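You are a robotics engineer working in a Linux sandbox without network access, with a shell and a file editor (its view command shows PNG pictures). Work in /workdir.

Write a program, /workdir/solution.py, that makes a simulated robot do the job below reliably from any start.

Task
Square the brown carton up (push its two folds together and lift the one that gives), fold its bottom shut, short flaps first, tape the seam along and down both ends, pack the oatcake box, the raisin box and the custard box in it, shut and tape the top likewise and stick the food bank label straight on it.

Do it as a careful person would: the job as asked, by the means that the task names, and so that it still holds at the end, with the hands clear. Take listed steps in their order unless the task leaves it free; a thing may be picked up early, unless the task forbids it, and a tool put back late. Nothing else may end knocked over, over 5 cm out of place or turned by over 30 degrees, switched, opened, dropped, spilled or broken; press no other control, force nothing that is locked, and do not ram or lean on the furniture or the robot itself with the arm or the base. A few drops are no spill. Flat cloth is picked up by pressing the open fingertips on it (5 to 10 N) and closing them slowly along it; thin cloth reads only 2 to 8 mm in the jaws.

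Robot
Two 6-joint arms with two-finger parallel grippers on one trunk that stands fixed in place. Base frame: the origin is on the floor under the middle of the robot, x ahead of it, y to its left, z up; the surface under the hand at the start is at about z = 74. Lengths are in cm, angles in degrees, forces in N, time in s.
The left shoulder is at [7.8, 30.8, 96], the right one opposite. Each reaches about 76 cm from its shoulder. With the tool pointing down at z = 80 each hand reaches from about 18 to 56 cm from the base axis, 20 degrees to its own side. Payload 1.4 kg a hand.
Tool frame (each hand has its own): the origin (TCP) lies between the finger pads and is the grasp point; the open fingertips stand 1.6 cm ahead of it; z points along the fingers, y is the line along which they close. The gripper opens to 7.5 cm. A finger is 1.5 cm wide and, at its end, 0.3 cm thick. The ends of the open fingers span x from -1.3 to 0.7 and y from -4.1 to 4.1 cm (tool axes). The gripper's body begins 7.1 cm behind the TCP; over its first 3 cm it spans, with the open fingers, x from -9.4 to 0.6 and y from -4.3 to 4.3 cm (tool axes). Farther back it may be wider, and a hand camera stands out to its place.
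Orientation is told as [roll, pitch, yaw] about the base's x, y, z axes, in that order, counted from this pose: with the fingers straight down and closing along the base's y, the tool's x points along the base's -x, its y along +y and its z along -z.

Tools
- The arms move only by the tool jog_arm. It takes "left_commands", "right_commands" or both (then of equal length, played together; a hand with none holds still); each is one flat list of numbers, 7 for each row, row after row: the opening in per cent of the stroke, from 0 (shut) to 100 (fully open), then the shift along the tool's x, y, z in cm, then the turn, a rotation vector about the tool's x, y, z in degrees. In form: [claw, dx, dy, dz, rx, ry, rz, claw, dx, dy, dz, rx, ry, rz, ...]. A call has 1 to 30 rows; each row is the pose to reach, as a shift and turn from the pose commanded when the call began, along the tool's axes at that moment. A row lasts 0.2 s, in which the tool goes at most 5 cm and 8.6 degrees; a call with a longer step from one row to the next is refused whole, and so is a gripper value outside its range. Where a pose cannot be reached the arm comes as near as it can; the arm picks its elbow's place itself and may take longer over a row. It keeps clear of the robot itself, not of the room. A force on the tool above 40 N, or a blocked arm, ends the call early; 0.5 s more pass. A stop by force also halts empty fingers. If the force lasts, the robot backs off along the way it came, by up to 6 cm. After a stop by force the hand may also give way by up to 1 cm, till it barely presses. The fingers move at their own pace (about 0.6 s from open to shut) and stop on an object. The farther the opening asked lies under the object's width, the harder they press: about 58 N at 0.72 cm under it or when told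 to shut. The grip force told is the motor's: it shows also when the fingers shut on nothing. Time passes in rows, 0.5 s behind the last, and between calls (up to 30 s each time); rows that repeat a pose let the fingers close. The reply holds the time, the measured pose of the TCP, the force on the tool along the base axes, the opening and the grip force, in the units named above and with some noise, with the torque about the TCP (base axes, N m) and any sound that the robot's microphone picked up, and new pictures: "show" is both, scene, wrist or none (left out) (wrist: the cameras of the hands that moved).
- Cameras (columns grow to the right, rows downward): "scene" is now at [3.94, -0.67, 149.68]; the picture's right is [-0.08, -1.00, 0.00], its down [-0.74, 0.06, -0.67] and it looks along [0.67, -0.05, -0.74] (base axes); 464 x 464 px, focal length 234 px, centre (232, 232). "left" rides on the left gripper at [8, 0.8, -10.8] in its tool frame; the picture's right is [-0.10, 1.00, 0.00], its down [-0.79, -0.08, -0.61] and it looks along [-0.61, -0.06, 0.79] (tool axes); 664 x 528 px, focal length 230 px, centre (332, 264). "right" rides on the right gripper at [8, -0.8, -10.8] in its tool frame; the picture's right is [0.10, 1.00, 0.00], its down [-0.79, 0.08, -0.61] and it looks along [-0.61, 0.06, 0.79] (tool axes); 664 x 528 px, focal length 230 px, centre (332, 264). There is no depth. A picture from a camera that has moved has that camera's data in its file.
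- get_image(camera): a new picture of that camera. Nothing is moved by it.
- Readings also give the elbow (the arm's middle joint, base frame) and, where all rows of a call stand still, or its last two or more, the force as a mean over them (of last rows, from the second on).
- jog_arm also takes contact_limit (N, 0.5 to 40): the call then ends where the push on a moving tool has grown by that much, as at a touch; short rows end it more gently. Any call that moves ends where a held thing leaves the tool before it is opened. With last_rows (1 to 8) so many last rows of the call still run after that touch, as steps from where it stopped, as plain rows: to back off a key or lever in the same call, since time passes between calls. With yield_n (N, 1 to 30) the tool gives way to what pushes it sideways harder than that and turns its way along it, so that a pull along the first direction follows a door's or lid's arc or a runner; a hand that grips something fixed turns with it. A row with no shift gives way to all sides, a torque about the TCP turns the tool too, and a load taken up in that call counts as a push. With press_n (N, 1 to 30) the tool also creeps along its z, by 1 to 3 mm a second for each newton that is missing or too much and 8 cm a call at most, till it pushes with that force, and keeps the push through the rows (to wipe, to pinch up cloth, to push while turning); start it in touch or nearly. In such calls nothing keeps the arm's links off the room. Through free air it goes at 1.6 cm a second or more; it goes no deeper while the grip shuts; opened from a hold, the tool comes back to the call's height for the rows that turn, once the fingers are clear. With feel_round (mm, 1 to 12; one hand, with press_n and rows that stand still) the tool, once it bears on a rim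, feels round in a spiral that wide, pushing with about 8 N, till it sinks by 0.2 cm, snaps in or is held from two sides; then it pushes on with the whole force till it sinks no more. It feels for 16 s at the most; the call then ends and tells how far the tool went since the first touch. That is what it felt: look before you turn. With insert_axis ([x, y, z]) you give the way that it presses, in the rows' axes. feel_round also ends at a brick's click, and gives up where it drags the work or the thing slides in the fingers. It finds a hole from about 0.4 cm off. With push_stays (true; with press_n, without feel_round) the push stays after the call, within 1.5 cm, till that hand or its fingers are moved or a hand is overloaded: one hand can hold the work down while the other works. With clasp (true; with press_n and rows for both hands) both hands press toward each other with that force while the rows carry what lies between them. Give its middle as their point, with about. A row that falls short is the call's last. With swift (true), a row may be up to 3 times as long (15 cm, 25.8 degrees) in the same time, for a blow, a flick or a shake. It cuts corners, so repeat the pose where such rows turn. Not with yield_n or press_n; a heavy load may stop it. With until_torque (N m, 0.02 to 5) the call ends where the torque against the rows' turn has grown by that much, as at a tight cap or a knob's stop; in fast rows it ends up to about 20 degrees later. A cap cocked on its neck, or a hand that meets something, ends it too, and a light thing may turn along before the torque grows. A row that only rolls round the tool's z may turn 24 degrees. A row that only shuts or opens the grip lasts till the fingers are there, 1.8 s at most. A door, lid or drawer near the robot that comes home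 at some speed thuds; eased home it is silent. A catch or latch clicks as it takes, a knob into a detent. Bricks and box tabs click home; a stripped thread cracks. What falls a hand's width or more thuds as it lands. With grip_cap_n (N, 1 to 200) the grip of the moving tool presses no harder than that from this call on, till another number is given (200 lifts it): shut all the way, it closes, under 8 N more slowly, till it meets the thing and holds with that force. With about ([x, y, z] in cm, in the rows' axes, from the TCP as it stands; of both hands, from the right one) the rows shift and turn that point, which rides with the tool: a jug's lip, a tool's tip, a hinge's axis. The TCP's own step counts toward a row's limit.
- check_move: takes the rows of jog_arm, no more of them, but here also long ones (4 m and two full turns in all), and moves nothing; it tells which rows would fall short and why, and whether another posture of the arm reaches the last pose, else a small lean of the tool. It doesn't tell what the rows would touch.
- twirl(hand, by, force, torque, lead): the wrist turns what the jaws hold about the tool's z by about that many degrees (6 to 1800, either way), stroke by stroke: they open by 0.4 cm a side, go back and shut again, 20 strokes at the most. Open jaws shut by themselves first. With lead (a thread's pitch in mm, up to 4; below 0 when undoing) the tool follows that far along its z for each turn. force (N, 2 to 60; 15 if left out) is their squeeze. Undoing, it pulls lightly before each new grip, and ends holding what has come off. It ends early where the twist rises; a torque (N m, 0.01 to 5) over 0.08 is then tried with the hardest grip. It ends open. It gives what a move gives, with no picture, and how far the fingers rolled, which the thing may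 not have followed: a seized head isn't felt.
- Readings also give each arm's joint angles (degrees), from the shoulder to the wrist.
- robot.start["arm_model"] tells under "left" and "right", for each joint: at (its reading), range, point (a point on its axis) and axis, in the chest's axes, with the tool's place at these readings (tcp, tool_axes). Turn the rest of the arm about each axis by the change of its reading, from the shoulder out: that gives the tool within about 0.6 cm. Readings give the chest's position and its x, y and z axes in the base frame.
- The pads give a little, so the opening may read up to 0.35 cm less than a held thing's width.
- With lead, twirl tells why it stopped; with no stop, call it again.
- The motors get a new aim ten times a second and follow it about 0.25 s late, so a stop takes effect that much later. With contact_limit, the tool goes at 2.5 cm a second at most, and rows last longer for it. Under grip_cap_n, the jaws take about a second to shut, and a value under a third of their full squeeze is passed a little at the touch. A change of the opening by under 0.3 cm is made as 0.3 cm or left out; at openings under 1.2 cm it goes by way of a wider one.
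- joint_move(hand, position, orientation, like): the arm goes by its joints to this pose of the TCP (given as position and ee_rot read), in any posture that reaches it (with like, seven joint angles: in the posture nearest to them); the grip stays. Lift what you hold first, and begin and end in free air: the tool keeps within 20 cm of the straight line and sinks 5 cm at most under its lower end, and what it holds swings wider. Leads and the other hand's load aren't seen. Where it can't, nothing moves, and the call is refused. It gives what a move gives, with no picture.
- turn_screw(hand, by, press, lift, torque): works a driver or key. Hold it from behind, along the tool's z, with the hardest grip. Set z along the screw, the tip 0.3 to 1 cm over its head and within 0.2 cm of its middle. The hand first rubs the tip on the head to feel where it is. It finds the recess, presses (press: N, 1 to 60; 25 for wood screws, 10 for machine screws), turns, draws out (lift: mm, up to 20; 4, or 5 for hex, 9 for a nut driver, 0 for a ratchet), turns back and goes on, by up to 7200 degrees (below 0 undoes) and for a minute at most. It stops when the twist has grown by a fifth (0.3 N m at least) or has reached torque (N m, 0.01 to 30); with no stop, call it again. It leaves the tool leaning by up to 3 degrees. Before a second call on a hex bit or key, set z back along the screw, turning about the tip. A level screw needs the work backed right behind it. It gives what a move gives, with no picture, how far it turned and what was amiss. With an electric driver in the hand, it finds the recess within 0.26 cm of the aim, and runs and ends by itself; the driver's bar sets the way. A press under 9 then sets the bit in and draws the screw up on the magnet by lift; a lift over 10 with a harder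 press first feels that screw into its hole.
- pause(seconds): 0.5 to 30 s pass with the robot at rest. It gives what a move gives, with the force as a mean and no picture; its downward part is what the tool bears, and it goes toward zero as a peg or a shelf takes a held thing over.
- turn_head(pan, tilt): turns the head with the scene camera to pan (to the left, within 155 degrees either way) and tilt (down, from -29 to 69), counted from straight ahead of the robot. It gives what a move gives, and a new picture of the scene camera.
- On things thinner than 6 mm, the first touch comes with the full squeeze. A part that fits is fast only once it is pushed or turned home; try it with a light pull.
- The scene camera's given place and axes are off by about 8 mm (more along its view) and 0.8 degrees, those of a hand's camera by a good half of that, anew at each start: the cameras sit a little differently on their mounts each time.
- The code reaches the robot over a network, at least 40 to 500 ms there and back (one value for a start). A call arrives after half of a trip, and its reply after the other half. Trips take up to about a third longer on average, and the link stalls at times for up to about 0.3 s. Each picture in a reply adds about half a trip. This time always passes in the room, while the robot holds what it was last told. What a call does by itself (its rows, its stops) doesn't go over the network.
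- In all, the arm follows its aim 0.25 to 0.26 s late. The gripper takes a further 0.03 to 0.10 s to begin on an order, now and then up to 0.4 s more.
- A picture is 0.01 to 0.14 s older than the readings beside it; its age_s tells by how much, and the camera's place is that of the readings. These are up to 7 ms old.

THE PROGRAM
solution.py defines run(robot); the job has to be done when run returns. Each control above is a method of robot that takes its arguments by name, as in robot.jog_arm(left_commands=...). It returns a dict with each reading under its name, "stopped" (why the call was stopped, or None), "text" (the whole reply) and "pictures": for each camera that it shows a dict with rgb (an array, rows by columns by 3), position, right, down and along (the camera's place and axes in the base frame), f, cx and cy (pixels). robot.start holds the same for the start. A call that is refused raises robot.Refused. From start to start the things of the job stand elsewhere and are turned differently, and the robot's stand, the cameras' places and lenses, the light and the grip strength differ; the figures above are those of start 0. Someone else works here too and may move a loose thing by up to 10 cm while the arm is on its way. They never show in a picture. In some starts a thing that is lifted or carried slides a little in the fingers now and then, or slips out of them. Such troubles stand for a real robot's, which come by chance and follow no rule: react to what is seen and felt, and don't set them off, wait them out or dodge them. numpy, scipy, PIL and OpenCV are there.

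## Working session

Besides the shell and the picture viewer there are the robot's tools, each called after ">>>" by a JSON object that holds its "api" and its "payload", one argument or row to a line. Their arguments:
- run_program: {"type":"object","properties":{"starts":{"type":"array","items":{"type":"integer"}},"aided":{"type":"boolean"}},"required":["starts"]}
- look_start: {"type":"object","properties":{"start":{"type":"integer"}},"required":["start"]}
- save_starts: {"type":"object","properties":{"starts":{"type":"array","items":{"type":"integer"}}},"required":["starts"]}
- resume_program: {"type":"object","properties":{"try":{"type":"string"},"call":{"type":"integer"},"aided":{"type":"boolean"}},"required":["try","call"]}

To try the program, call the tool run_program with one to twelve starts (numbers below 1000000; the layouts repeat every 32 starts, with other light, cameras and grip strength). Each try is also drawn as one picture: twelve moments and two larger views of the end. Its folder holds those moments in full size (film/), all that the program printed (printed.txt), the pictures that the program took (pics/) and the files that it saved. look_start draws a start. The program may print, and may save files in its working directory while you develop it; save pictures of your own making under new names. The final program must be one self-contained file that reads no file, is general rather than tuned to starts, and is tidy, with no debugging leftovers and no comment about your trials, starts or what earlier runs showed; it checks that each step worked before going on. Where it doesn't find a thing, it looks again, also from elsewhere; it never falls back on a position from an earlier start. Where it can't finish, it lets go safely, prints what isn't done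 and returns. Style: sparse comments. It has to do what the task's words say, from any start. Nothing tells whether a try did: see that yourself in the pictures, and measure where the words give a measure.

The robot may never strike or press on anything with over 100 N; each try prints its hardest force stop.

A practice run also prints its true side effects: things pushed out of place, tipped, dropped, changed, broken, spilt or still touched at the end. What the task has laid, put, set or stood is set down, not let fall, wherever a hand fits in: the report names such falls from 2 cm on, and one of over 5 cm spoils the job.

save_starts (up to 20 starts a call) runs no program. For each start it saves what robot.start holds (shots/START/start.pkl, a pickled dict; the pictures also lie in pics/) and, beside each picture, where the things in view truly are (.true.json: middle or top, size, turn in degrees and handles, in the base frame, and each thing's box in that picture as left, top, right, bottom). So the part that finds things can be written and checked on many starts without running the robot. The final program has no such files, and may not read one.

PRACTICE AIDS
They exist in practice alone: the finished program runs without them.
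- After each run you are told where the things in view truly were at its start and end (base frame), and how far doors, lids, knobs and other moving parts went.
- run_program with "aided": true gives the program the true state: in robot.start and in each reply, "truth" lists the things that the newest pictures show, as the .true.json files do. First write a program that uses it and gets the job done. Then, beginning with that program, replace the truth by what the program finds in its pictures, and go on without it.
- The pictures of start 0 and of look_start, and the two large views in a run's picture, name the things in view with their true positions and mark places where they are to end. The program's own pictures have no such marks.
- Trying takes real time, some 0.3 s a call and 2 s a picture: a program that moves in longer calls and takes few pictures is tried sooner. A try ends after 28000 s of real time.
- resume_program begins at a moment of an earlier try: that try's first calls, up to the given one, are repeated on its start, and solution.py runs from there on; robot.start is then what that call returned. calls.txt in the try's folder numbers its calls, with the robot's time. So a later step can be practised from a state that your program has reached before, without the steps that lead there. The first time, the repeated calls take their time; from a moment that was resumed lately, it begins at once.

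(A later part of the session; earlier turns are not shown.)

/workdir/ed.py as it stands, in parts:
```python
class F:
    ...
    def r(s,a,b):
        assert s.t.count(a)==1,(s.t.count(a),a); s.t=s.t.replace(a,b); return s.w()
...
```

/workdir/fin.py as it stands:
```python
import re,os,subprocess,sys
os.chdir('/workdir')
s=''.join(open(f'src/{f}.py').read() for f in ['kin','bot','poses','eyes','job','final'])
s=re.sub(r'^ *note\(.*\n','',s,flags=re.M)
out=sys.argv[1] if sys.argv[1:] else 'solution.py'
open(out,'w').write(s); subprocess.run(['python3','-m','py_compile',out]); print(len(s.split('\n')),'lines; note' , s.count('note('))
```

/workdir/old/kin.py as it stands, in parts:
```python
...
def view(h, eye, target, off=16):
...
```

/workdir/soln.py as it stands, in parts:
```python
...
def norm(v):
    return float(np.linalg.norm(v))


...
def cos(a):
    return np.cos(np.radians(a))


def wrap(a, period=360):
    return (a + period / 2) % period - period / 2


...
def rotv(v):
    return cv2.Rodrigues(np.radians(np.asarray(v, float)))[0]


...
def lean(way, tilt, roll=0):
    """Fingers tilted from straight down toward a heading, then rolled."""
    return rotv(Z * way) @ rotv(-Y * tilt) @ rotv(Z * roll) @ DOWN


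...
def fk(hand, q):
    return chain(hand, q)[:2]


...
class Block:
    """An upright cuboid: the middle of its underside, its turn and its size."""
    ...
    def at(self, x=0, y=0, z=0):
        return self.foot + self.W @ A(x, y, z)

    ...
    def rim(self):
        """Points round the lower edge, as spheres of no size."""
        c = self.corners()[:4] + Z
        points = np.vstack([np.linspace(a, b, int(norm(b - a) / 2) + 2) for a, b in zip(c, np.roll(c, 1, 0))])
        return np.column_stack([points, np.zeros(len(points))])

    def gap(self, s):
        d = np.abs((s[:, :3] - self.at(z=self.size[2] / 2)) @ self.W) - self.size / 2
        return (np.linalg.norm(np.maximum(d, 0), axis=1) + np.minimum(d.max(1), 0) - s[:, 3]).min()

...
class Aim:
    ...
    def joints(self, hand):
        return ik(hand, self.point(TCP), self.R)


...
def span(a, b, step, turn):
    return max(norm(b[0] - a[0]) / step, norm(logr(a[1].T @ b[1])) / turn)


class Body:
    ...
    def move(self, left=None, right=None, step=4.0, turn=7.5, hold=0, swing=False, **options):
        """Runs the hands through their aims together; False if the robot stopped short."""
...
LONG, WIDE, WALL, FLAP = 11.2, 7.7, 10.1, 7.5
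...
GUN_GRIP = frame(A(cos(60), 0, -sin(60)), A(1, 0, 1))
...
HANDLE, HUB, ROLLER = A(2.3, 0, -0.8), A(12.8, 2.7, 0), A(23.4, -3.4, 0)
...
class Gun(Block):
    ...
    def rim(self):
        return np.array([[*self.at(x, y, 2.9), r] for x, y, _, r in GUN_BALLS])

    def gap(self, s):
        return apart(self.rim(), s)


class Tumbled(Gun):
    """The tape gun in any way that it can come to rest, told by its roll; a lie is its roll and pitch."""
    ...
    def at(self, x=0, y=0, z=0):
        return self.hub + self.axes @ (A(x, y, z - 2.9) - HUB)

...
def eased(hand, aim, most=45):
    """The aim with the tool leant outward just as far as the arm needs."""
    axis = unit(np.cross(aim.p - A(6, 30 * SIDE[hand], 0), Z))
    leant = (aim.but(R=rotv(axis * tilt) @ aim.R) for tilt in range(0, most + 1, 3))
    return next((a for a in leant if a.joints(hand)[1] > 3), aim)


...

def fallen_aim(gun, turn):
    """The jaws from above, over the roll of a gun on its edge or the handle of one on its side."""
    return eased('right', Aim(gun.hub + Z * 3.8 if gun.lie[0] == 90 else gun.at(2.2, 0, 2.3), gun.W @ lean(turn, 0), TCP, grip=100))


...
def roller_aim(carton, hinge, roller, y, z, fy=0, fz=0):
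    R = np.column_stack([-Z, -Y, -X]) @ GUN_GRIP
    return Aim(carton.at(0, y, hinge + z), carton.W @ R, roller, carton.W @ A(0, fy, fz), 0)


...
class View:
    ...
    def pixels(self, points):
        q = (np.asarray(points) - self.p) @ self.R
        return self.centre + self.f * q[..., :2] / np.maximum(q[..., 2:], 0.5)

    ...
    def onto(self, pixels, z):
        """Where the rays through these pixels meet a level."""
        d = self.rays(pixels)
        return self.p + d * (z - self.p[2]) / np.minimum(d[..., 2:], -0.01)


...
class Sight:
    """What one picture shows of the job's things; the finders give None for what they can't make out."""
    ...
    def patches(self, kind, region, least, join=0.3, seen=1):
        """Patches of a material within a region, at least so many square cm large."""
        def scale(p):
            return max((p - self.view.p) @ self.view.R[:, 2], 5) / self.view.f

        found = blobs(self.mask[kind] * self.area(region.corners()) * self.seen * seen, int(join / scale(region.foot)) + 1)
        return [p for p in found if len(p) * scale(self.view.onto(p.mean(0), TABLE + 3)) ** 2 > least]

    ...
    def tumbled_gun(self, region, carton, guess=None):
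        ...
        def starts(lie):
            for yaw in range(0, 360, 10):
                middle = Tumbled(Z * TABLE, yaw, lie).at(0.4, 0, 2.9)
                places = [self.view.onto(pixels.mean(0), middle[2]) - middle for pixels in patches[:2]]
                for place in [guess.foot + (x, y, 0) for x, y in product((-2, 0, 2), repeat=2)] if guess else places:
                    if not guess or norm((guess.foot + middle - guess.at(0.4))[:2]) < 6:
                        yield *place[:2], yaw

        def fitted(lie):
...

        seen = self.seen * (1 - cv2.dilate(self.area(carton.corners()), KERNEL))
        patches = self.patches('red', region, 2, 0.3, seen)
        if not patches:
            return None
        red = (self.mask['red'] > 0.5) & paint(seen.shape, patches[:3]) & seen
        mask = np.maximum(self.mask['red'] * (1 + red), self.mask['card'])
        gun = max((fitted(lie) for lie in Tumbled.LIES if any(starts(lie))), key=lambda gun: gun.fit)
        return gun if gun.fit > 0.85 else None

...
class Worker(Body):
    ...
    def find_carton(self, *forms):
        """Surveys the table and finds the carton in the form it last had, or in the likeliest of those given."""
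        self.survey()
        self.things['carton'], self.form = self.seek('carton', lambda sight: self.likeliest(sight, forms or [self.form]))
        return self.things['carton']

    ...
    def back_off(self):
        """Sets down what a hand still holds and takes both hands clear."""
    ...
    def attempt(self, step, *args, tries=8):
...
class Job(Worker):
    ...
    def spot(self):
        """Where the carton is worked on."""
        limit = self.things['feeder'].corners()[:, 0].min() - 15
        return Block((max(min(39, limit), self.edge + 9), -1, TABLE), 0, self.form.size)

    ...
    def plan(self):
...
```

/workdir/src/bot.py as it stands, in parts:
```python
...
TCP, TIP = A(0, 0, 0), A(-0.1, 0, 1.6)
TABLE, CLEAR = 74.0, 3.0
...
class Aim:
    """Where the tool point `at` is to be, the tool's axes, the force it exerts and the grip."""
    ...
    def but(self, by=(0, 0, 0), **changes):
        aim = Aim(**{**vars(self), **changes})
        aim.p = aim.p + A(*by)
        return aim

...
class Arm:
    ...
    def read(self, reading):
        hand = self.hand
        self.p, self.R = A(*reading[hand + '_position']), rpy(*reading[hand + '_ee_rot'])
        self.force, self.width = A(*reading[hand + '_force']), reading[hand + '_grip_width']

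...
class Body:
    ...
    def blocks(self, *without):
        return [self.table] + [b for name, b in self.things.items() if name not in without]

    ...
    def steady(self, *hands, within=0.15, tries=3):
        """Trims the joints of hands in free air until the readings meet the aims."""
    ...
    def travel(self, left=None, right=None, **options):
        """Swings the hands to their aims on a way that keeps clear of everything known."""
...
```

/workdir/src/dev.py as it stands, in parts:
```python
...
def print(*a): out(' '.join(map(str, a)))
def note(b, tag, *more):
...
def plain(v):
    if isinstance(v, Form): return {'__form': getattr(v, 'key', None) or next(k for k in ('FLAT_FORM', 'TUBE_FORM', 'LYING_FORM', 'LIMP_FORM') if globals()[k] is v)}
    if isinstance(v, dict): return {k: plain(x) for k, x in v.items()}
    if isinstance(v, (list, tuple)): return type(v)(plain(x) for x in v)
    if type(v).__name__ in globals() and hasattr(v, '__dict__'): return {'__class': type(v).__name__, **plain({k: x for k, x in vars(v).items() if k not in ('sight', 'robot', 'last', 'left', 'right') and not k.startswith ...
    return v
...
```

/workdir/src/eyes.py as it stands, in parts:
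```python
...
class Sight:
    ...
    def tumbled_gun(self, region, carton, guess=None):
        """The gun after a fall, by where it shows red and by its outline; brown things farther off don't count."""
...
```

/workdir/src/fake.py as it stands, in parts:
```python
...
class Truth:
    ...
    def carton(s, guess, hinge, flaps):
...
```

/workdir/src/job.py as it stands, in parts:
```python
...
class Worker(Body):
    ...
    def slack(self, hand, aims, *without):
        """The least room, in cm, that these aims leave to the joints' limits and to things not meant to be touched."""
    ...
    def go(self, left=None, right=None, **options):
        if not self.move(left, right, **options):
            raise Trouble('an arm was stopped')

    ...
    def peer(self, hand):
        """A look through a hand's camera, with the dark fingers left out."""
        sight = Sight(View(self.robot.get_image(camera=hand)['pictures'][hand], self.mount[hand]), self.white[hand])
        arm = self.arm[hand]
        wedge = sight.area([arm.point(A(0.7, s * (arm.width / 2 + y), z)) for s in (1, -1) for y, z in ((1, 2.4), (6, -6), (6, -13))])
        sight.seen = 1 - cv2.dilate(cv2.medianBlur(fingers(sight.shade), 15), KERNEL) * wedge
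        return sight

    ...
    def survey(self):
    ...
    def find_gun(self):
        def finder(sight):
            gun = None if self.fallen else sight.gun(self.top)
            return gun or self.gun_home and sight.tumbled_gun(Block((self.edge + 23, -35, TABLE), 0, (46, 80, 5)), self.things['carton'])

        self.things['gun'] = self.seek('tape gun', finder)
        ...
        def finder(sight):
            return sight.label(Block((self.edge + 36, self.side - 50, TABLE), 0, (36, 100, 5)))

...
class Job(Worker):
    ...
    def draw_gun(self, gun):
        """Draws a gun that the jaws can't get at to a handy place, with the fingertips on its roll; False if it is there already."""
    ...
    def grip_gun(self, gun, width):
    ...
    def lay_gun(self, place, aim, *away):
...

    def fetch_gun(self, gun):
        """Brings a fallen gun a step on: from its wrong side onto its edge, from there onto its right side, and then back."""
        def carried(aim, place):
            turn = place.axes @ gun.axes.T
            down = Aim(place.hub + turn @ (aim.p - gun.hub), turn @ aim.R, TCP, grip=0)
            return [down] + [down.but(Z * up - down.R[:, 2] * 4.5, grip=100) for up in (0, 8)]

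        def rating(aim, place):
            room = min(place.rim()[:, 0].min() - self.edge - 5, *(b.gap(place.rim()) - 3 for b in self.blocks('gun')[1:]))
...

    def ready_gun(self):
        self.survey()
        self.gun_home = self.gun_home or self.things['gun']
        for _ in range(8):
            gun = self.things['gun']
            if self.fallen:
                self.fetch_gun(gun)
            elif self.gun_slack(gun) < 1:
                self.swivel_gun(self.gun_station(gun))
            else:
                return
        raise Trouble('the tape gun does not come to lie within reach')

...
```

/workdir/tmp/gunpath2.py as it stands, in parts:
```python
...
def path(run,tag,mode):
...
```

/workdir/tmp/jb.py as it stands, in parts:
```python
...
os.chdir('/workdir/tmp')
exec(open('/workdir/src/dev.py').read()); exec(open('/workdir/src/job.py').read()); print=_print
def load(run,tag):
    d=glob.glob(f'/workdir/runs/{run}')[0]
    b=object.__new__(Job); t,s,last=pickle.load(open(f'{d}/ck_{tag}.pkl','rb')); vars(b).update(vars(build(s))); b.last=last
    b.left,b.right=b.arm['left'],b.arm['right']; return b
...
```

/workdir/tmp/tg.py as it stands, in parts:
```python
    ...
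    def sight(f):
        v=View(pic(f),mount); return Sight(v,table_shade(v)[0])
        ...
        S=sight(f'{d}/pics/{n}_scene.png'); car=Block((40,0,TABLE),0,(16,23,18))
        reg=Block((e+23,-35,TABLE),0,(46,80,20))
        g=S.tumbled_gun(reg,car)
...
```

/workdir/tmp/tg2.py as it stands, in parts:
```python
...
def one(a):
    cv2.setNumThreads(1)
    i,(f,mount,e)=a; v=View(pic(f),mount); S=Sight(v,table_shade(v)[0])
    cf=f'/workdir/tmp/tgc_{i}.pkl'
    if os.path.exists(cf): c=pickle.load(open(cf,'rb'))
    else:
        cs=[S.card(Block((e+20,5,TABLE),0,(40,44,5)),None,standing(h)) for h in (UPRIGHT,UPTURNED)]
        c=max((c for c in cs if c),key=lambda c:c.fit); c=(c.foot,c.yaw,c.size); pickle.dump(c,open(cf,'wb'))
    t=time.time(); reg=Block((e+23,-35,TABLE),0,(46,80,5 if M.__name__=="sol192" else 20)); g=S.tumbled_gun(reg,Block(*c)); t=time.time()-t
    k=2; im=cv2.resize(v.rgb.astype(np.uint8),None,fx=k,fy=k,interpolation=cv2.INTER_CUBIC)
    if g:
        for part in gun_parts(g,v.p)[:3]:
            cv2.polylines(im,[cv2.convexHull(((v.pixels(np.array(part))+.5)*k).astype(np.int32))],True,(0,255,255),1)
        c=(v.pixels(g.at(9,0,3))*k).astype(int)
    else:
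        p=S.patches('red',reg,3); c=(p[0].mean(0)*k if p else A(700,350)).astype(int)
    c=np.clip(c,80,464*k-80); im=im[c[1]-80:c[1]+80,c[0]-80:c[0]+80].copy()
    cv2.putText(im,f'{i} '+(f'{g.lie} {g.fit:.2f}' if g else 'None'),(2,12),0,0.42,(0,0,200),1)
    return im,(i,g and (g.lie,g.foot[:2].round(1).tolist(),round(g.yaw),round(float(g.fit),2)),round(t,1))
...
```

View /workdir/tmp/m1.png

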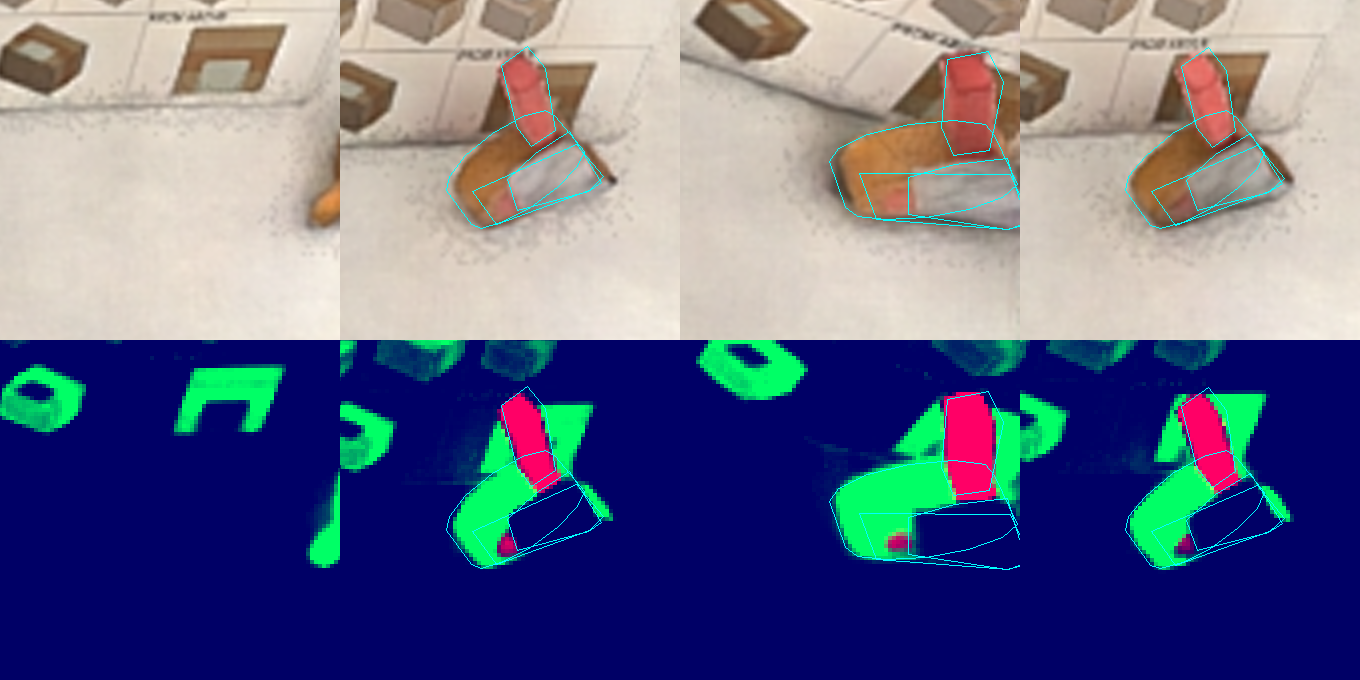

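```bash
cd /workdir && sed -i 's/Block((e+23,-35,TABLE),0,(46,80,20))/Block((e+23,-42,TABLE),0,(46,94,20))/' tmp/tg.py && SOL=soln python3 tmp/tg.py 192/5148/339,341,344 ; python3 - <<'E'
import sys; sys.path.insert(0,'/workdir')
from ed import F
j=F('job')
j.r("""        def finder(sight):
            gun = None if self.fallen else sight.gun(self.top)
            return gun or self.gun_home and sight.tumbled_gun(Block((self.edge + 23, -35, TABLE), 0, (46, 80, 5)), self.things['carton'])
""","""        def finder(sight):
            gun = None if self.fallen else sight.gun(self.top)
            return gun or self.gun_home and sight.tumbled_gun(Block((self.edge + 23, -42, TABLE), 0, (46, 94, 20)), self.things['carton'])
""")
s=open('/workdir/src/job.py').read()
a=s.index('    def fetch_gun(self, gun):'); b=s.index('    def ready_gun(self):')
new='''    def fetch_plan(self, gun):
        """How to take a fallen gun and where to set it: from its wrong side onto its edge, from there onto its right side, and then back."""
        def rating(aim, place):
            room = min(place.rim()[:, 0].min() - self.edge - 5, *(b.gap(place.rim()) - 3 for b in self.blocks('gun')[1:]))
            room = min(room, self.slack('right', carried_aims(gun, aim, place), 'gun'), 0.5 if place.lie[0] == 180 else 3)
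            return room + reach[aim] - norm(place.hub - self.gun_home.at(6)) / 20

        goals = {0: [(40, (0, 0))], 90: [(65, (24, gun.lie[1]))], 180: [(-115, (267, 51)), (55, (180, 0))]}[gun.lie[0]]
        reach = {aim: min(self.slack('right', [aim], 'gun'), 1) for aim in fallen_aims(gun)}
        places = [Tumbled((x, y, TABLE), yaw + by, lie) for (yaw, lie), x, y, by in product(goals, range(38, 60, 3), range(-52, -33, 4), (0, -15, 15))]
        return max(product(reach, places), key=lambda way: rating(*way))

    def fetch_gun(self, gun):
        if not any(self.slack('right', [aim], 'gun') > -1 and aim.R[2, 2] < -cos(31) for aim in fallen_aims(gun)) and self.draw_gun(gun):
            return
        self.travel(right=eased('right', self.fetch_plan(gun)[0].but(Z * 7)))
        gun = self.things['gun'] = self.peer('right').tumbled_gun(Block(gun.foot, 0, (44, 44, 10)), self.things['carton'], gun) or gun
        aim, place = self.fetch_plan(gun)
        note(self, 'fetch', gun.lie, gun.foot, gun.yaw, gun.fit, 'red tape gun', place.foot, place.yaw)
        above = eased('right', aim.but(Z * 7))
        self.travel(right=above)
        self.go(right=eased('right', aim.but(Z * 4.5)))
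        self.steady('right')
        note(self, 'over')
        self.go(right=aim, step=1)
        self.grip_gun(gun, 5.4 if gun.lie[0] == 90 else 2.5)
        self.put_down = lambda: self.lay_gun(place, *carried_aims(gun, aim, place))
        self.go(right=above.but(grip=0), step=2)
        self.put_down()
        self.fallen = gun.lie[0] > 0
        self.survey()

'''
open('/workdir/src/job.py','w').write(s[:a]+new+s[b:])
p=F('poses')
p.r('''def fallen_aim(gun, turn):
    """The jaws from above, over the roll of a gun on its edge or the handle of one on its side."""
    return eased('right', Aim(gun.hub + Z * 3.8 if gun.lie[0] == 90 else gun.at(2.2, 0, 2.3), gun.W @ lean(turn, 0), TCP, grip=100))
''','''def fallen_aims(gun):
    """The jaws from above, either way round, over the roll of a gun on its edge or the handle of one on its side."""
    p = gun.hub + Z * 3.8 if gun.lie[0] == 90 else gun.at(2.2, 0, 2.3)
    return [eased('right', Aim(p, gun.W @ lean(turn, 0), TCP, grip=100)) for turn in (0, 180)]


def carried_aims(gun, aim, place):
    """The hand that took a fallen gun by an aim, as it sets it at a place and leaves it."""
    turn = place.axes @ gun.axes.T
    down = Aim(place.hub + turn @ (aim.p - gun.hub), turn @ aim.R, TCP, grip=0)
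    return [down] + [down.but(Z * up - down.R[:, 2] * 4.5, grip=100) for up in (0, 8)]
''')
E
grep -n "fallen_aim\b" src/*.py; cat src/main.py; cat ed.py; grep -n "def travel" -A42 src/bot.py; grep -n "def plan" -A26 src/job.py
```

```text
5148 339 edge 22.85 None
5148 341 edge 22.85 None
5148 344 edge 22.85 None

TAGS = 'begin clear room square upend short1 long1 tape1 tape2 topple upright pack1 pack2 pack3 short2 long2 tape3 tape4 label smooth stow'.split()
def run(robot):
    b = restore(robot) if RESUME else Job(robot); stages = list(zip(TAGS, b.plan()))
    if RESUME: stages = stages[TAGS.index(STAGE) + 1:]
    for tag, (_, f, *args) in stages:
        try: b.attempt(f, *args, tries=TRIES)
        except Trouble as e: print('TROUBLE', tag, e, b.last['t']); break
        out(f"== {tag} {b.last['t']}", False); checkpoint(b, tag)
        if tag == UNTIL: break
    print('END', tag, b.last['t'])
    robot.get_image(camera='scene'); robot.turn_head(pan=150, tilt=-20)
class F:
    def __init__(s,n): s.p=f'/workdir/src/{n}.py'; s.t=open(s.p).read()
    def r(s,a,b):
        assert s.t.count(a)==1,(s.t.count(a),a); s.t=s.t.replace(a,b); return s.w()
    def span(s,a,z,b):
        i=s.t.index(a); j=s.t.index(z,i+1); s.t=s.t[:i]+b+s.t[j:]; return s.w()
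    def w(s): open(s.p,'w').write(s.t); return s
197:    def travel(self, left=None, right=None, **options):
198-        """Swings the hands to their aims on a way that keeps clear of everything known."""
199-        aims = {h: aim for h, aim in zip(HANDS, (left, right)) if aim is not None}
200-        if any(aim.joints(h)[1] < -6 for h, aim in aims.items()):
201-            raise Trouble('a place is out of reach')
202-        for h, aim in aims.items():
203-            self.arm[h].grip = max(self.arm[h].grip, aim.grip or 0)
204-        start = {h: self.arm[h].q for h in HANDS}
205-        goal = {**start, **{h: aim.joints(h)[0] for h, aim in aims.items()}}
206-        ends = [(q, min(self.leeway(q, aims), CLEAR) - 0.4) for q in (start, goal)]
207-        best = -np.inf, None
208-        for path in self.routes(start, goal):
209-            worst = 0
210-            for a, b in zip(path, path[1:]):
211-                count = int(max(np.abs(a[h] - b[h]).max() for h in aims) / 4) + 2
212-                for t in np.arange(1, count + 1) / count:
213-                    q = {h: a[h] + (b[h] - a[h]) * t for h in HANDS}
214-                    need = min(CLEAR, *(gap + 0.04 * max(norm(q[h] - end[h]) for h in aims) for end, gap in ends))
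215-                    worst = min(worst, self.leeway(q, aims) - need)
216-                    if worst < best[0]:
217-                        break
218-            if worst > best[0]:
219-                best = worst, path
220-            if worst == 0:
221-                break
222-        if best[0] < -2:
223-            raise Trouble('no free way for the arms')
224-        ways = {h: [Aim(*fk(h, q[h]), TCP, grip=aim.grip) for q in best[1][1:-1]] + [aim] for h, aim in aims.items()}
225-        if not self.move(**ways, swing=True, **options):
226-            raise Trouble('an arm was stopped on its way')
227-
228-    def rest(self, *hands):
229-        away = [h for h in hands or HANDS if norm(self.arm[h].q - REST[h].joints(h)[0]) > 1]
230-        if away:
231-            self.travel(**{h: REST[h] for h in away})
232-        for h in away:
233-            self.align(self.arm[h])
234-
235-    def align(self, arm):
236-        """Gives the robot a whole pose again if the rows, which are relative, have drifted off it."""
237-        if span((arm.aim.point(TCP), arm.aim.R), (arm.p, arm.R), 0.7, 2) > 1:
238-            note(self, 'align', arm.hand, arm.sent[0] - arm.p, logr(arm.sent[1].T @ arm.R))
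239-            try:
1093:    def plan(self):
1094-        def shut(end):
1095-            return [(f'fold the {end} short flaps', self.fold_short), (f'fold the {end} long flaps', self.fold_long),
1096-                    (f'tape one end of the {end}', self.tape_end, False), (f'tape the other end of the {end}', self.tape_end, True)]
1097-
1098-        return [('find the things', self.begin), ('clear the table', self.clear_table), ('make room', self.make_room),
1099-                ('square the carton up', self.square_up), ('stand it on end', self.stand_up, UPTURNED, TUBE_FORM), *shut('bottom'),
1100-                ('tip it over', self.topple), ('stand it upright', self.stand_up, UPRIGHT, LYING_FORM),
1101-                *((f'pack the {name}', self.pack, name) for name in BOXES), *shut('top'),
1102-                ('stick the label on', self.stick_label), ('press the label down', self.smooth_label), ('put the tape gun back', self.stow_gun)]
```

```bash
cd /workdir && python3 fin.py soln.py && sed -i 's/gun.fit > 0.85/gun.fit > 0.1/' soln.py && SOL=soln python3 tmp/tg.py 192/5148/339,344,361
```

```text
2208 lines; note 0
5148 339 edge 22.85 ((0, 0), array([ 78.4, -93.3,  74. ]), -27, np.float64(0.73))
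5148 344 edge 22.85 ((0, 0), array([  61.7, -104.6,   74. ]), -99, np.float64(0.74))
5148 361 edge 22.85 ((180, 0), array([ 55. , -56.7,  74. ]), 90, np.float64(1.1))
```

View /workdir/tmp/m.png

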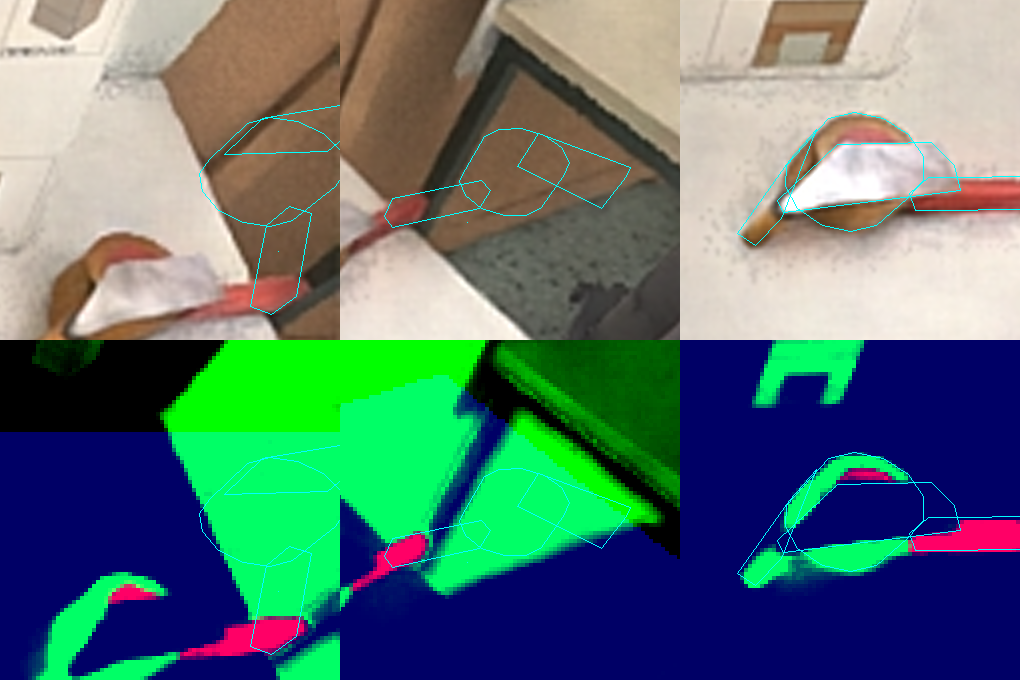

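```bash
cd /workdir && grep -n "^class Block" -A32 src/*.py | cut -d- -f3- | head -40; python3 - <<'E'
import sys; sys.path.insert(0,'/workdir')
from ed import F
F('eyes').span("        def starts(lie):","        def fitted(lie):",'''        def starts(lie):
            for yaw in range(0, 360, 10):
                middle = Tumbled(Z * TABLE, yaw, lie).at(0.4, 0, 2.9)
                places = [self.view.onto(pixels.mean(0), middle[2]) - middle for pixels in patches[:2]]
                if guess:
                    alike = norm((guess.foot + middle - guess.at(0.4, 0, 2.9))[:2]) < 7
                    places = [guess.foot + (x, y, 0) for x, y in product((-2, 0, 2), repeat=2) if alike]
                yield from ((*place[:2], yaw) for place in places if (np.abs(place - region.foot) < region.size / 2)[:2].all())

''')
F('job').r("Block((self.edge + 23, -42, TABLE), 0, (46, 94, 20))","Block((self.edge + 24, -35, TABLE), 0, (50, 86, 20))")
E
sed -i 's/Block((e+23,-42,TABLE),0,(46,94,20))/Block((e+24,-35,TABLE),0,(50,86,20))/' tmp/tg.py; sed -i 's/Block((e+23,-35,TABLE),0,(46,80,5 if M.__name__=="sol192" else 20))/Block((e+24,-35,TABLE),0,(50,86,20))/' tmp/tg2.py
cp tmp/tg_soln.pkl tmp/tg_prev.pkl; python3 fin.py soln.py && SOL=soln python3 tmp/tg2.py && python3 -c "
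import pickle
a,b=[pickle.load(open(f'/workdir/tmp/tg_{n}.pkl','rb')) for n in ('prev','soln')]
for x,y in zip(a,b):
    if x[1]!=y[1]: print(x,y)
"; SOL=soln python3 tmp/tg.py 192/5148/339,344,361
cat > src/x13.py <<'E'
SHOTS = []
def keep(b, tag, S, est):
    T = {t['name']: t for t in b.truth}
    SHOTS.append(dict(tag=tag, t=b.last['t'], rgb=np.uint8(S.view.rgb), R=S.view.R, p=S.view.p, f=S.view.f, centre=S.view.centre, seen=S.seen, white=b.white['right'],
                      guess=plain(b.things.get('gun')), carton=plain(b.things['carton']), true=T.get('red tape gun'), est=plain(est)))
    pickle.dump(SHOTS, open('shots.pkl', 'wb'))
    g = T.get('red tape gun'); o = b.things['gun']
    print(f"  {tag} t{b.last['t']:.0f} was {o.lie}{o.foot[:2]}{o.yaw:.0f} f{o.fit:.2f} ->", est and f"{est.lie}{(est.foot - o.foot)[:2]}{wrap(est.yaw - o.yaw):.0f} f{est.fit:.2f}")
class Spy:
    def __init__(s, robot): s.robot = robot; s.job = None
    def __getattr__(s, k):
        f = getattr(s.robot, k)
        if k != 'get_image': return f
        def g(**a):
            r = f(**a); s.job.truth = r.get('truth', []); return r
        return g
def run(robot):
    global note
    spy = Spy(robot); b = spy.job = Job(spy); rng = np.random.default_rng(int(abs(robot.start['left_position'][0]) * 1000))
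    _tg, _note = Sight.tumbled_gun, note
    def tg(S, region, carton, guess=None):
        est = _tg(S, region, carton, guess)
        if guess: keep(b, 'close', S, est)
        return est
    def note(b_, tag, *more):
        if tag == 'over':
            S, g = b.peer('right'), b.things['gun']; keep(b, 'over', S, _tg(S, Block(g.foot, 0, (44, 44, 10)), b.things['carton'], g))
        _note(b_, tag, *more)
    Sight.tumbled_gun = tg
    try:
        for _, f, *args in b.plan()[:5]: b.attempt(f, *args)
        for k in range(3):
            b.attempt(b.ready_gun); carton = b.find_carton(); b.attempt(b.take_gun)
            a0 = b.right.aim; roller = GUN_GRIP.T @ (ROLLER - HANDLE); spot = Block(b.spot.foot, 0, carton.size)
            a1 = roller_aim(spot, b.hinge, roller, -LONG - 13, 7 - b.hinge); a1 = a1.but(R=rotv(Y * 15) @ a1.R)
            t = rng.uniform(0.6, 1); q = (1 - t) * a0.joints('right')[0] + t * a1.joints('right')[0]
            try:
                b.travel(right=Aim(*fk('right', q), TCP, grip=0).but(Z * 3), step=3, turn=6)
                b.move(right=b.right.aim.but(grip=100), hold=5)
            except Trouble as e: print('drop', e)
            b.right.held = b.right.load = b.put_down = None; b.fallen = True; b.back_off()
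            print('DROP', k, round(t, 2), b.last['t']); b.attempt(b.ready_gun, tries=4)
    except Trouble as e: print('TROUBLE', e, b.last['t'])
    print('END', b.last['t']); robot.get_image(camera='scene'); robot.turn_head(pan=150, tilt=-20)
E
python3 mk.py x13; grep -n "def spot" -B1 -A8 src/job.py
```

```text
src/kin.py:153:class Block:
    """An upright cuboid: the middle of its underside, its turn and its size."""

    def __init__(self, foot, yaw, size):
        self.foot, self.yaw, self.size, self.W = A(*foot), yaw, A(*size), rotv(Z * yaw)

    def at(self, x=0, y=0, z=0):
        return self.foot + self.W @ A(x, y, z)

    def corners(self):
        return np.array([self.at(*(self.size * (x, y, z))) for z in (0, 1)
                         for x, y in ((0.5, 0.5), (0.5, -0.5), (-0.5, -0.5), (-0.5, 0.5))])

    def rim(self):
        """Points round the lower edge, as spheres of no size."""
        c = self.corners()[:4] + Z
        points = np.vstack([np.linspace(a, b, int(norm(b - a) / 2) + 2) for a, b in zip(c, np.roll(c, 1, 0))])
        return np.column_stack([points, np.zeros(len(points))])

    def gap(self, s):
        d = np.abs((s[:, :3] - self.at(z=self.size[2] / 2)) @ self.W) - self.size / 2
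        return (np.linalg.norm(np.maximum(d, 0), axis=1) + np.minimum(d.max(1), 0) - s[:, 3]).min()
2209 lines; note 0
time 0.7415384615384615
(36, ((90, 158), [36.9, -41.5], -106, 1.24), 0.7) (36, ((90, 158), [36.8, -41.5], -106, 1.27), 0.7)
(62, None, 1.0) (62, ((180, 0), [62.0, -72.0], 100, 1.07), 0.8)
5148 339 edge 22.85 ((180, 0), array([ 62., -72.,  74.]), 100, np.float64(1.07))
5148 344 edge 22.85 ((180, 0), array([ 62.3, -72.5,  74. ]), 99, np.float64(1.02))
5148 361 edge 22.85 ((180, 0), array([ 55. , -56.7,  74. ]), 90, np.float64(1.1))
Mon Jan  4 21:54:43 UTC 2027
undefined: set()
202-    @property
203:    def spot(self):
204-        """Where the carton is worked on."""
205-        limit = self.things['feeder'].corners()[:, 0].min() - 15
206-        return Block((max(min(39, limit), self.edge + 9), -1, TABLE), 0, self.form.size)
207-
208-    # ------------------------------------------------------------ boxes
209-
210-    @property
211-    def verge(self):
```

>>> {"api": "run_program", "payload": {
  "starts": [2,5,7,10,13,17,19,22,25,28],
  "aided": true
}}

```text
start 2: the program ran to its end; ended at 518 s after 279 calls; force stops 0; side effects: none; picture: runs/193_start2/film.png
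truly, at the start (base frame, cm): brown carton middle [37.0, -12.5, 74.2], turned -90.0 degrees; oatcake box middle [26.3, 6.2, 76.0], turned -99.0 degrees; brown carton inside top [32.5, -12.5, 81.8], turned -90.0 degrees; raisin box middle [37.3, 6.3, 75.8], turned 72.0 degrees; custard box middle [48.2, 11.4, 76.1], turned -106.0 degrees; food bank label middle [59.0, 0.0, 81.5], turned -90.0 degrees; brown carton left bottom flap middle [28.5, -9.0, 74.8], turned to 0.0 degrees (shut 90.0, open 0.0); brown carton front bottom flap middle [28.1, -12.5, 74.2], turned to 0.0 degrees (shut 90.0, open 0.0); brown carton left wall middle [37.0, -9.0, 74.8], turned to 2.0 degrees (shut 90.0, open 0.0); brown carton back bottom flap middle [28.1, -27.5, 75.1], turned to 0.0 degrees (shut 90.0, open 0.0); brown carton back wall middle [37.0, -27.5, 75.1], turned to 178.0 degrees (shut 90.0, open 0.0); brown carton left top flap middle [45.5, -9.0, 74.8], turned to 0.0 degrees (shut 90.0, open 0.0); brown carton front top flap middle [45.9, -12.5, 74.2], turned to 0.0 degrees (shut 90.0, open 0.0); brown carton back top flap middle [45.9, -27.5, 75.1], turned to 0.0 degrees (shut 90.0, open 0.0); label feeder middle [61.6, 0.0, 77.7], turned -90.0 degrees; red tape gun middle [43.4, -49.6, 76.9], turned 10.0 degrees
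truly, at the end (base frame, cm): brown carton middle [31.6, 1.6, 86.6], turned -89.0 degrees; raisin box middle [44.7, 42.8, 75.8], turned 86.0 degrees; custard box middle [26.4, 41.9, 76.1], turned -95.0 degrees; food bank label middle [61.5, 0.0, 81.5], turned -89.0 degrees; red tape gun middle [38.2, -55.7, 76.9], turned 40.0 degrees; brown carton left bottom flap middle [39.2, 12.2, 95.1], turned to 0.4 degrees (shut 90.0, open 0.0); brown carton left wall middle [39.2, 12.2, 86.6], turned to 84.8 degrees (shut 90.0, open 0.0)
truly, parts that move: brown carton left bottom flap turns from 90 (shut) to 0 (open) degrees: 0 at the start, 0 to 0.4 on the way, 0.4 at the end; brown carton front bottom flap turns from 90 (shut) to 0 (open) degrees: 0 at the start, -1.3 to 0 on the way, -0 at the end; brown carton left wall turns from 90 (shut) to 0 (open) degrees: 2 at the start, 2 to 135 on the way, 84.8 at the end; brown carton back bottom flap turns from 90 (shut) to 0 (open) degrees: 0 at the start, -4.8 to 1.6 on the way, 1.5 at the end; brown carton back wall turns from 90 (shut) to 0 (open) degrees: 178 at the start, 45 to 178 on the way, 95.2 at the end; brown carton left top flap turns from 90 (shut) to 0 (open) degrees: 0 at the start, 0 to 5.6 on the way, 0.6 at the end; brown carton front top flap turns from 90 (shut) to 0 (open) degrees: 0 at the start, -0.5 to 3.2 on the way, 1.7 at the end; brown carton back top flap turns from 90 (shut) to 0 (open) degrees: 0 at the start, 0 to 0 on the way, 0 at the end
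DROP 0 0.7 262.0
 close t268 was (90, 158)[52. -36.1]-42 f1.06 -> (90, 158)[0.1 0.1]-1 f1.15
 over t274 was (90, 158)[52.1 -36. ]-43 f1.15 -> (90, 158)[0.1 -0.1]-0 f1.10
  ! t290 right hand out of reach, approached as far as the arm can: row 1 (row 1: the arm can't take that pose from this posture; short by 0.0 cm and 3.0 degrees)
 close t303 was (0, 0)[40.8 -49.7]-152 f1.28 -> (0, 0)[0.4 0. ]1 f1.42
 over t308 was (0, 0)[41.3 -49.7]-151 f1.42 -> (0, 0)[-0.1 0.2]-1 f1.40
DROP 1 0.88 353.8
 close t361 was (90, 158)[48.6 -28.7]-3 f1.14 -> (90, 158)[0.2 0.1]-1 f1.13
 over t366 was (90, 158)[48.8 -28.6]-4 f1.13 -> (90, 158)[0.1 -0.1]-0 f1.08
 close t394 was (0, 0)[39.9 -48.9]-149 f1.27 -> (0, 0)[0.5 0. ]2 f1.42
 over t399 was (0, 0)[40.4 -48.9]-147 f1.42 -> (0, 0)[0.1 0. ]-0 f1.41
  ! t443 right hand out of reach, approached as far as the arm can: row 1 (row 1: the arm can't take that pose from this posture; short by 0.0 cm and 3.0 degrees)
DROP 2 0.67 446.2
 close t452 was (90, 158)[53.3 -38.4]-43 f1.08 -> (90, 158)[-0.1 0.1]-1 f1.14
 over t457 was (90, 158)[53.3 -38.3]-43 f1.14 -> (90, 158)[0.1 -0.1]0 f1.10
 close t485 was (0, 0)[40.8 -48.9]-153 f1.27 -> (0, 0)[0.5 0. ]1 f1.42
 over t490 was (0, 0)[41.3 -48.9]-152 f1.42 -> (0, 0)[0.1 0.1]0 f1.40
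END 514.2

start 5: the program ran to its end; ended at 460 s after 270 calls; force stops 0; side effects: none; picture: runs/193_start5/film.png
truly, at the start (base frame, cm): brown carton middle [47.4, -6.6, 74.2], turned -93.0 degrees; oatcake box middle [38.2, 20.4, 76.0], turned -72.0 degrees; brown carton inside top [42.9, -6.4, 81.8], turned -93.0 degrees; raisin box middle [48.5, 13.3, 75.8], turned -81.0 degrees; custard box middle [50.9, 29.0, 76.1], turned -107.0 degrees; food bank label middle [61.1, 10.3, 81.5], turned -124.0 degrees; brown carton back bottom flap middle [37.7, -21.1, 75.1], turned to 0.0 degrees (shut 90.0, open 0.0); brown carton front bottom flap middle [38.5, -6.1, 74.2], turned to 0.0 degrees (shut 90.0, open 0.0); brown carton left bottom flap middle [39.1, -2.6, 74.8], turned to 0.0 degrees (shut 90.0, open 0.0); brown carton back wall middle [46.6, -21.6, 75.1], turned to 178.0 degrees (shut 90.0, open 0.0); brown carton left wall middle [47.6, -3.1, 74.8], turned to 2.0 degrees (shut 90.0, open 0.0); label feeder middle [63.3, 8.8, 77.7], turned -124.0 degrees; brown carton back top flap middle [55.5, -22.0, 75.1], turned to 0.0 degrees (shut 90.0, open 0.0); brown carton front top flap middle [56.3, -7.1, 74.2], turned to 0.0 degrees (shut 90.0, open 0.0); brown carton left top flap middle [56.1, -3.5, 74.8], turned to 0.0 degrees (shut 90.0, open 0.0)
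truly, at the end (base frame, cm): brown carton middle [31.6, -1.8, 86.6], turned -89.0 degrees; raisin box middle [32.8, 32.7, 75.8], turned -91.0 degrees; custard box middle [32.7, 46.9, 76.1], turned -91.0 degrees; food bank label middle [63.7, 8.6, 81.5], turned -124.0 degrees; red tape gun middle [46.0, -48.4, 76.9], turned 40.0 degrees; brown carton left bottom flap middle [39.0, 10.3, 95.1], turned to 0.2 degrees (shut 90.0, open 0.0)
truly, parts that move: brown carton back bottom flap turns from 90 (shut) to 0 (open) degrees: 0 at the start, -1 to 8.3 on the way, 0.9 at the end; brown carton front bottom flap turns from 90 (shut) to 0 (open) degrees: 0 at the start, -2.5 to 0 on the way, -0 at the end; brown carton left bottom flap turns from 90 (shut) to 0 (open) degrees: 0 at the start, 0 to 0.2 on the way, 0.2 at the end; brown carton back wall turns from 90 (shut) to 0 (open) degrees: 178 at the start, 45 to 178 on the way, 83.7 at the end; brown carton left wall turns from 90 (shut) to 0 (open) degrees: 2 at the start, 2 to 135 on the way, 96.3 at the end; brown carton back top flap turns from 90 (shut) to 0 (open) degrees: 0 at the start, -0.1 to 0 on the way, -0.1 at the end; brown carton front top flap turns from 90 (shut) to 0 (open) degrees: 0 at the start, 0 to 3.7 on the way, 1.5 at the end; brown carton left top flap turns from 90 (shut) to 0 (open) degrees: 0 at the start, 0 to 0 on the way, 0 at the end
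DROP 0 0.67 242.6
 close t251 was (0, 0)[58. -34.6]82 f1.33 -> (0, 0)[-0.6 0.9]-2 f1.22
 over t256 was (0, 0)[57.4 -33.7]81 f1.22 -> (0, 0)[0. 0.1]1 f1.26
  ! t296 right hand out of reach, approached as far as the arm can: row 1 (row 1: the arm can't take that pose from this posture; short by 0.0 cm and 4.0 degrees)
DROP 1 0.76 298.7
 close t305 was (90, 158)[49.9 -29.9]-41 f1.22 -> (90, 158)[-0.9 0.4]-1 f1.09
 over t310 was (90, 158)[49.1 -29.5]-42 f1.09 -> (90, 158)[0.5 -0.1]0 f1.06
 close t338 was (0, 0)[48.3 -46.8]-150 f1.32 -> (0, 0)[-0.2 0.9]1 f1.41
 over t343 was (0, 0)[48.1 -45.8]-148 f1.41 -> (0, 0)[0.1 -0.1]-0 f1.39
  ! t386 right hand out of reach, approached as far as the arm can: row 1 (row 1: the arm can't take that pose from this posture; short by 0.0 cm and 5.0 degrees)
DROP 2 0.84 389.3
 close t396 was (90, 158)[51.7 -26.9]-25 f1.25 -> (90, 158)[-1.2 0.2]-1 f1.07
 over t401 was (90, 158)[50.4 -26.7]-26 f1.07 -> (90, 158)[0.5 0.1]-0 f1.03
 close t428 was (0, 0)[48.8 -47. ]-146 f1.32 -> (0, 0)[-0.4 0.8]1 f1.42
 over t433 was (0, 0)[48.4 -46.2]-145 f1.42 -> (0, 0)[0.2 0.1]0 f1.41
END 456.5

start 7: the program ran to its end; ended at 522 s after 262 calls; force stops 0; side effects: none; picture: runs/193_start7/film.png
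truly, at the start (base frame, cm): brown carton middle [43.9, -6.9, 74.2], turned -69.0 degrees; oatcake box middle [40.3, 14.2, 76.0], turned -96.0 degrees; brown carton inside top [39.8, -8.5, 81.8], turned -69.0 degrees; raisin box middle [49.7, 12.5, 75.8], turned -80.0 degrees; custard box middle [57.1, 25.8, 76.1], turned -90.0 degrees; food bank label middle [71.8, 12.7, 81.5], turned -94.0 degrees; brown carton left bottom flap middle [34.7, -6.6, 74.8], turned to 0.0 degrees (shut 90.0, open 0.0); brown carton front bottom flap middle [35.6, -10.0, 74.2], turned to 0.0 degrees (shut 90.0, open 0.0); brown carton left wall middle [42.7, -3.6, 74.8], turned to 2.0 degrees (shut 90.0, open 0.0); brown carton back bottom flap middle [40.9, -24.1, 75.1], turned to 0.0 degrees (shut 90.0, open 0.0); brown carton back wall middle [49.2, -20.9, 75.1], turned to 178.0 degrees (shut 90.0, open 0.0); brown carton left top flap middle [50.6, -0.6, 74.8], turned to 0.0 degrees (shut 90.0, open 0.0); brown carton front top flap middle [52.2, -3.8, 74.2], turned to 0.0 degrees (shut 90.0, open 0.0); brown carton back top flap middle [57.5, -17.8, 75.1], turned to 0.0 degrees (shut 90.0, open 0.0)
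truly, at the end (base frame, cm): brown carton middle [33.3, 0.2, 86.6], turned -93.0 degrees; raisin box middle [37.0, 33.0, 75.8], turned -91.0 degrees; food bank label middle [71.8, 12.7, 81.5], turned -94.0 degrees; red tape gun middle [49.2, -39.8, 76.9], turned 50.0 degrees; brown carton left bottom flap middle [41.7, 10.7, 95.1], turned to 0.2 degrees (shut 90.0, open 0.0)
truly, parts that move: brown carton left bottom flap turns from 90 (shut) to 0 (open) degrees: 0 at the start, 0 to 0.2 on the way, 0.2 at the end; brown carton front bottom flap turns from 90 (shut) to 0 (open) degrees: 0 at the start, -2.2 to 0.5 on the way, 0.5 at the end; brown carton left wall turns from 90 (shut) to 0 (open) degrees: 2 at the start, 2 to 135 on the way, 88.2 at the end; brown carton back bottom flap turns from 90 (shut) to 0 (open) degrees: 0 at the start, -8.9 to 1.5 on the way, 1.5 at the end; brown carton back wall turns from 90 (shut) to 0 (open) degrees: 178 at the start, 45 to 178 on the way, 91.8 at the end; brown carton left top flap turns from 90 (shut) to 0 (open) degrees: 0 at the start, 0 to 0 on the way, 0 at the end; brown carton front top flap turns from 90 (shut) to 0 (open) degrees: 0 at the start, 0 to 4.9 on the way, 1.5 at the end; brown carton back top flap turns from 90 (shut) to 0 (open) degrees: 0 at the start, 0 to 0 on the way, 0 at the end
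clear_table: the oatcake box has moved
DROP 0 0.71 240.8
 close t267 was (0, 0)[51. -40.9]142 f1.30 -> (0, 0)[-0.9 -0.8]3 f1.40
 over t273 was (0, 0)[50. -41.6]145 f1.40 -> (0, 0)[-0.1 0. ]1 f1.40
DROP 1 0.65 335.8
 close t342 was (90, 158)[43. -47.4]-81 f1.25 -> (90, 158)[-1.1 0.6]3 f1.14
 over t346 was (90, 158)[42. -46.7]-78 f1.14 -> (90, 158)[0. 0.1]-1 f1.13
 close t376 was (0, 0)[55.2 -51.8]-133 f1.30 -> (0, 0)[1.1 0.1]4 f1.38
 over t388 was (0, 0)[56.3 -51.7]-129 f1.38 -> (0, 0)[-0.9 0.3]1 f1.35
DROP 2 0.97 437.1
 close t445 was (90, 158)[54.8 -25.3]-22 f1.24 -> (90, 158)[-0.6 -0.2]2 f1.12
 over t451 was (90, 158)[54.2 -25.5]-20 f1.12 -> (90, 158)[0. 0.2]1 f1.12
 close t481 was (0, 0)[54.5 -51.9]-134 f1.32 -> (0, 0)[1.1 0.1]5 f1.37
 over t491 was (0, 0)[55.6 -51.8]-129 f1.37 -> (0, 0)[-1.  0.4]1 f1.36
END 517.5

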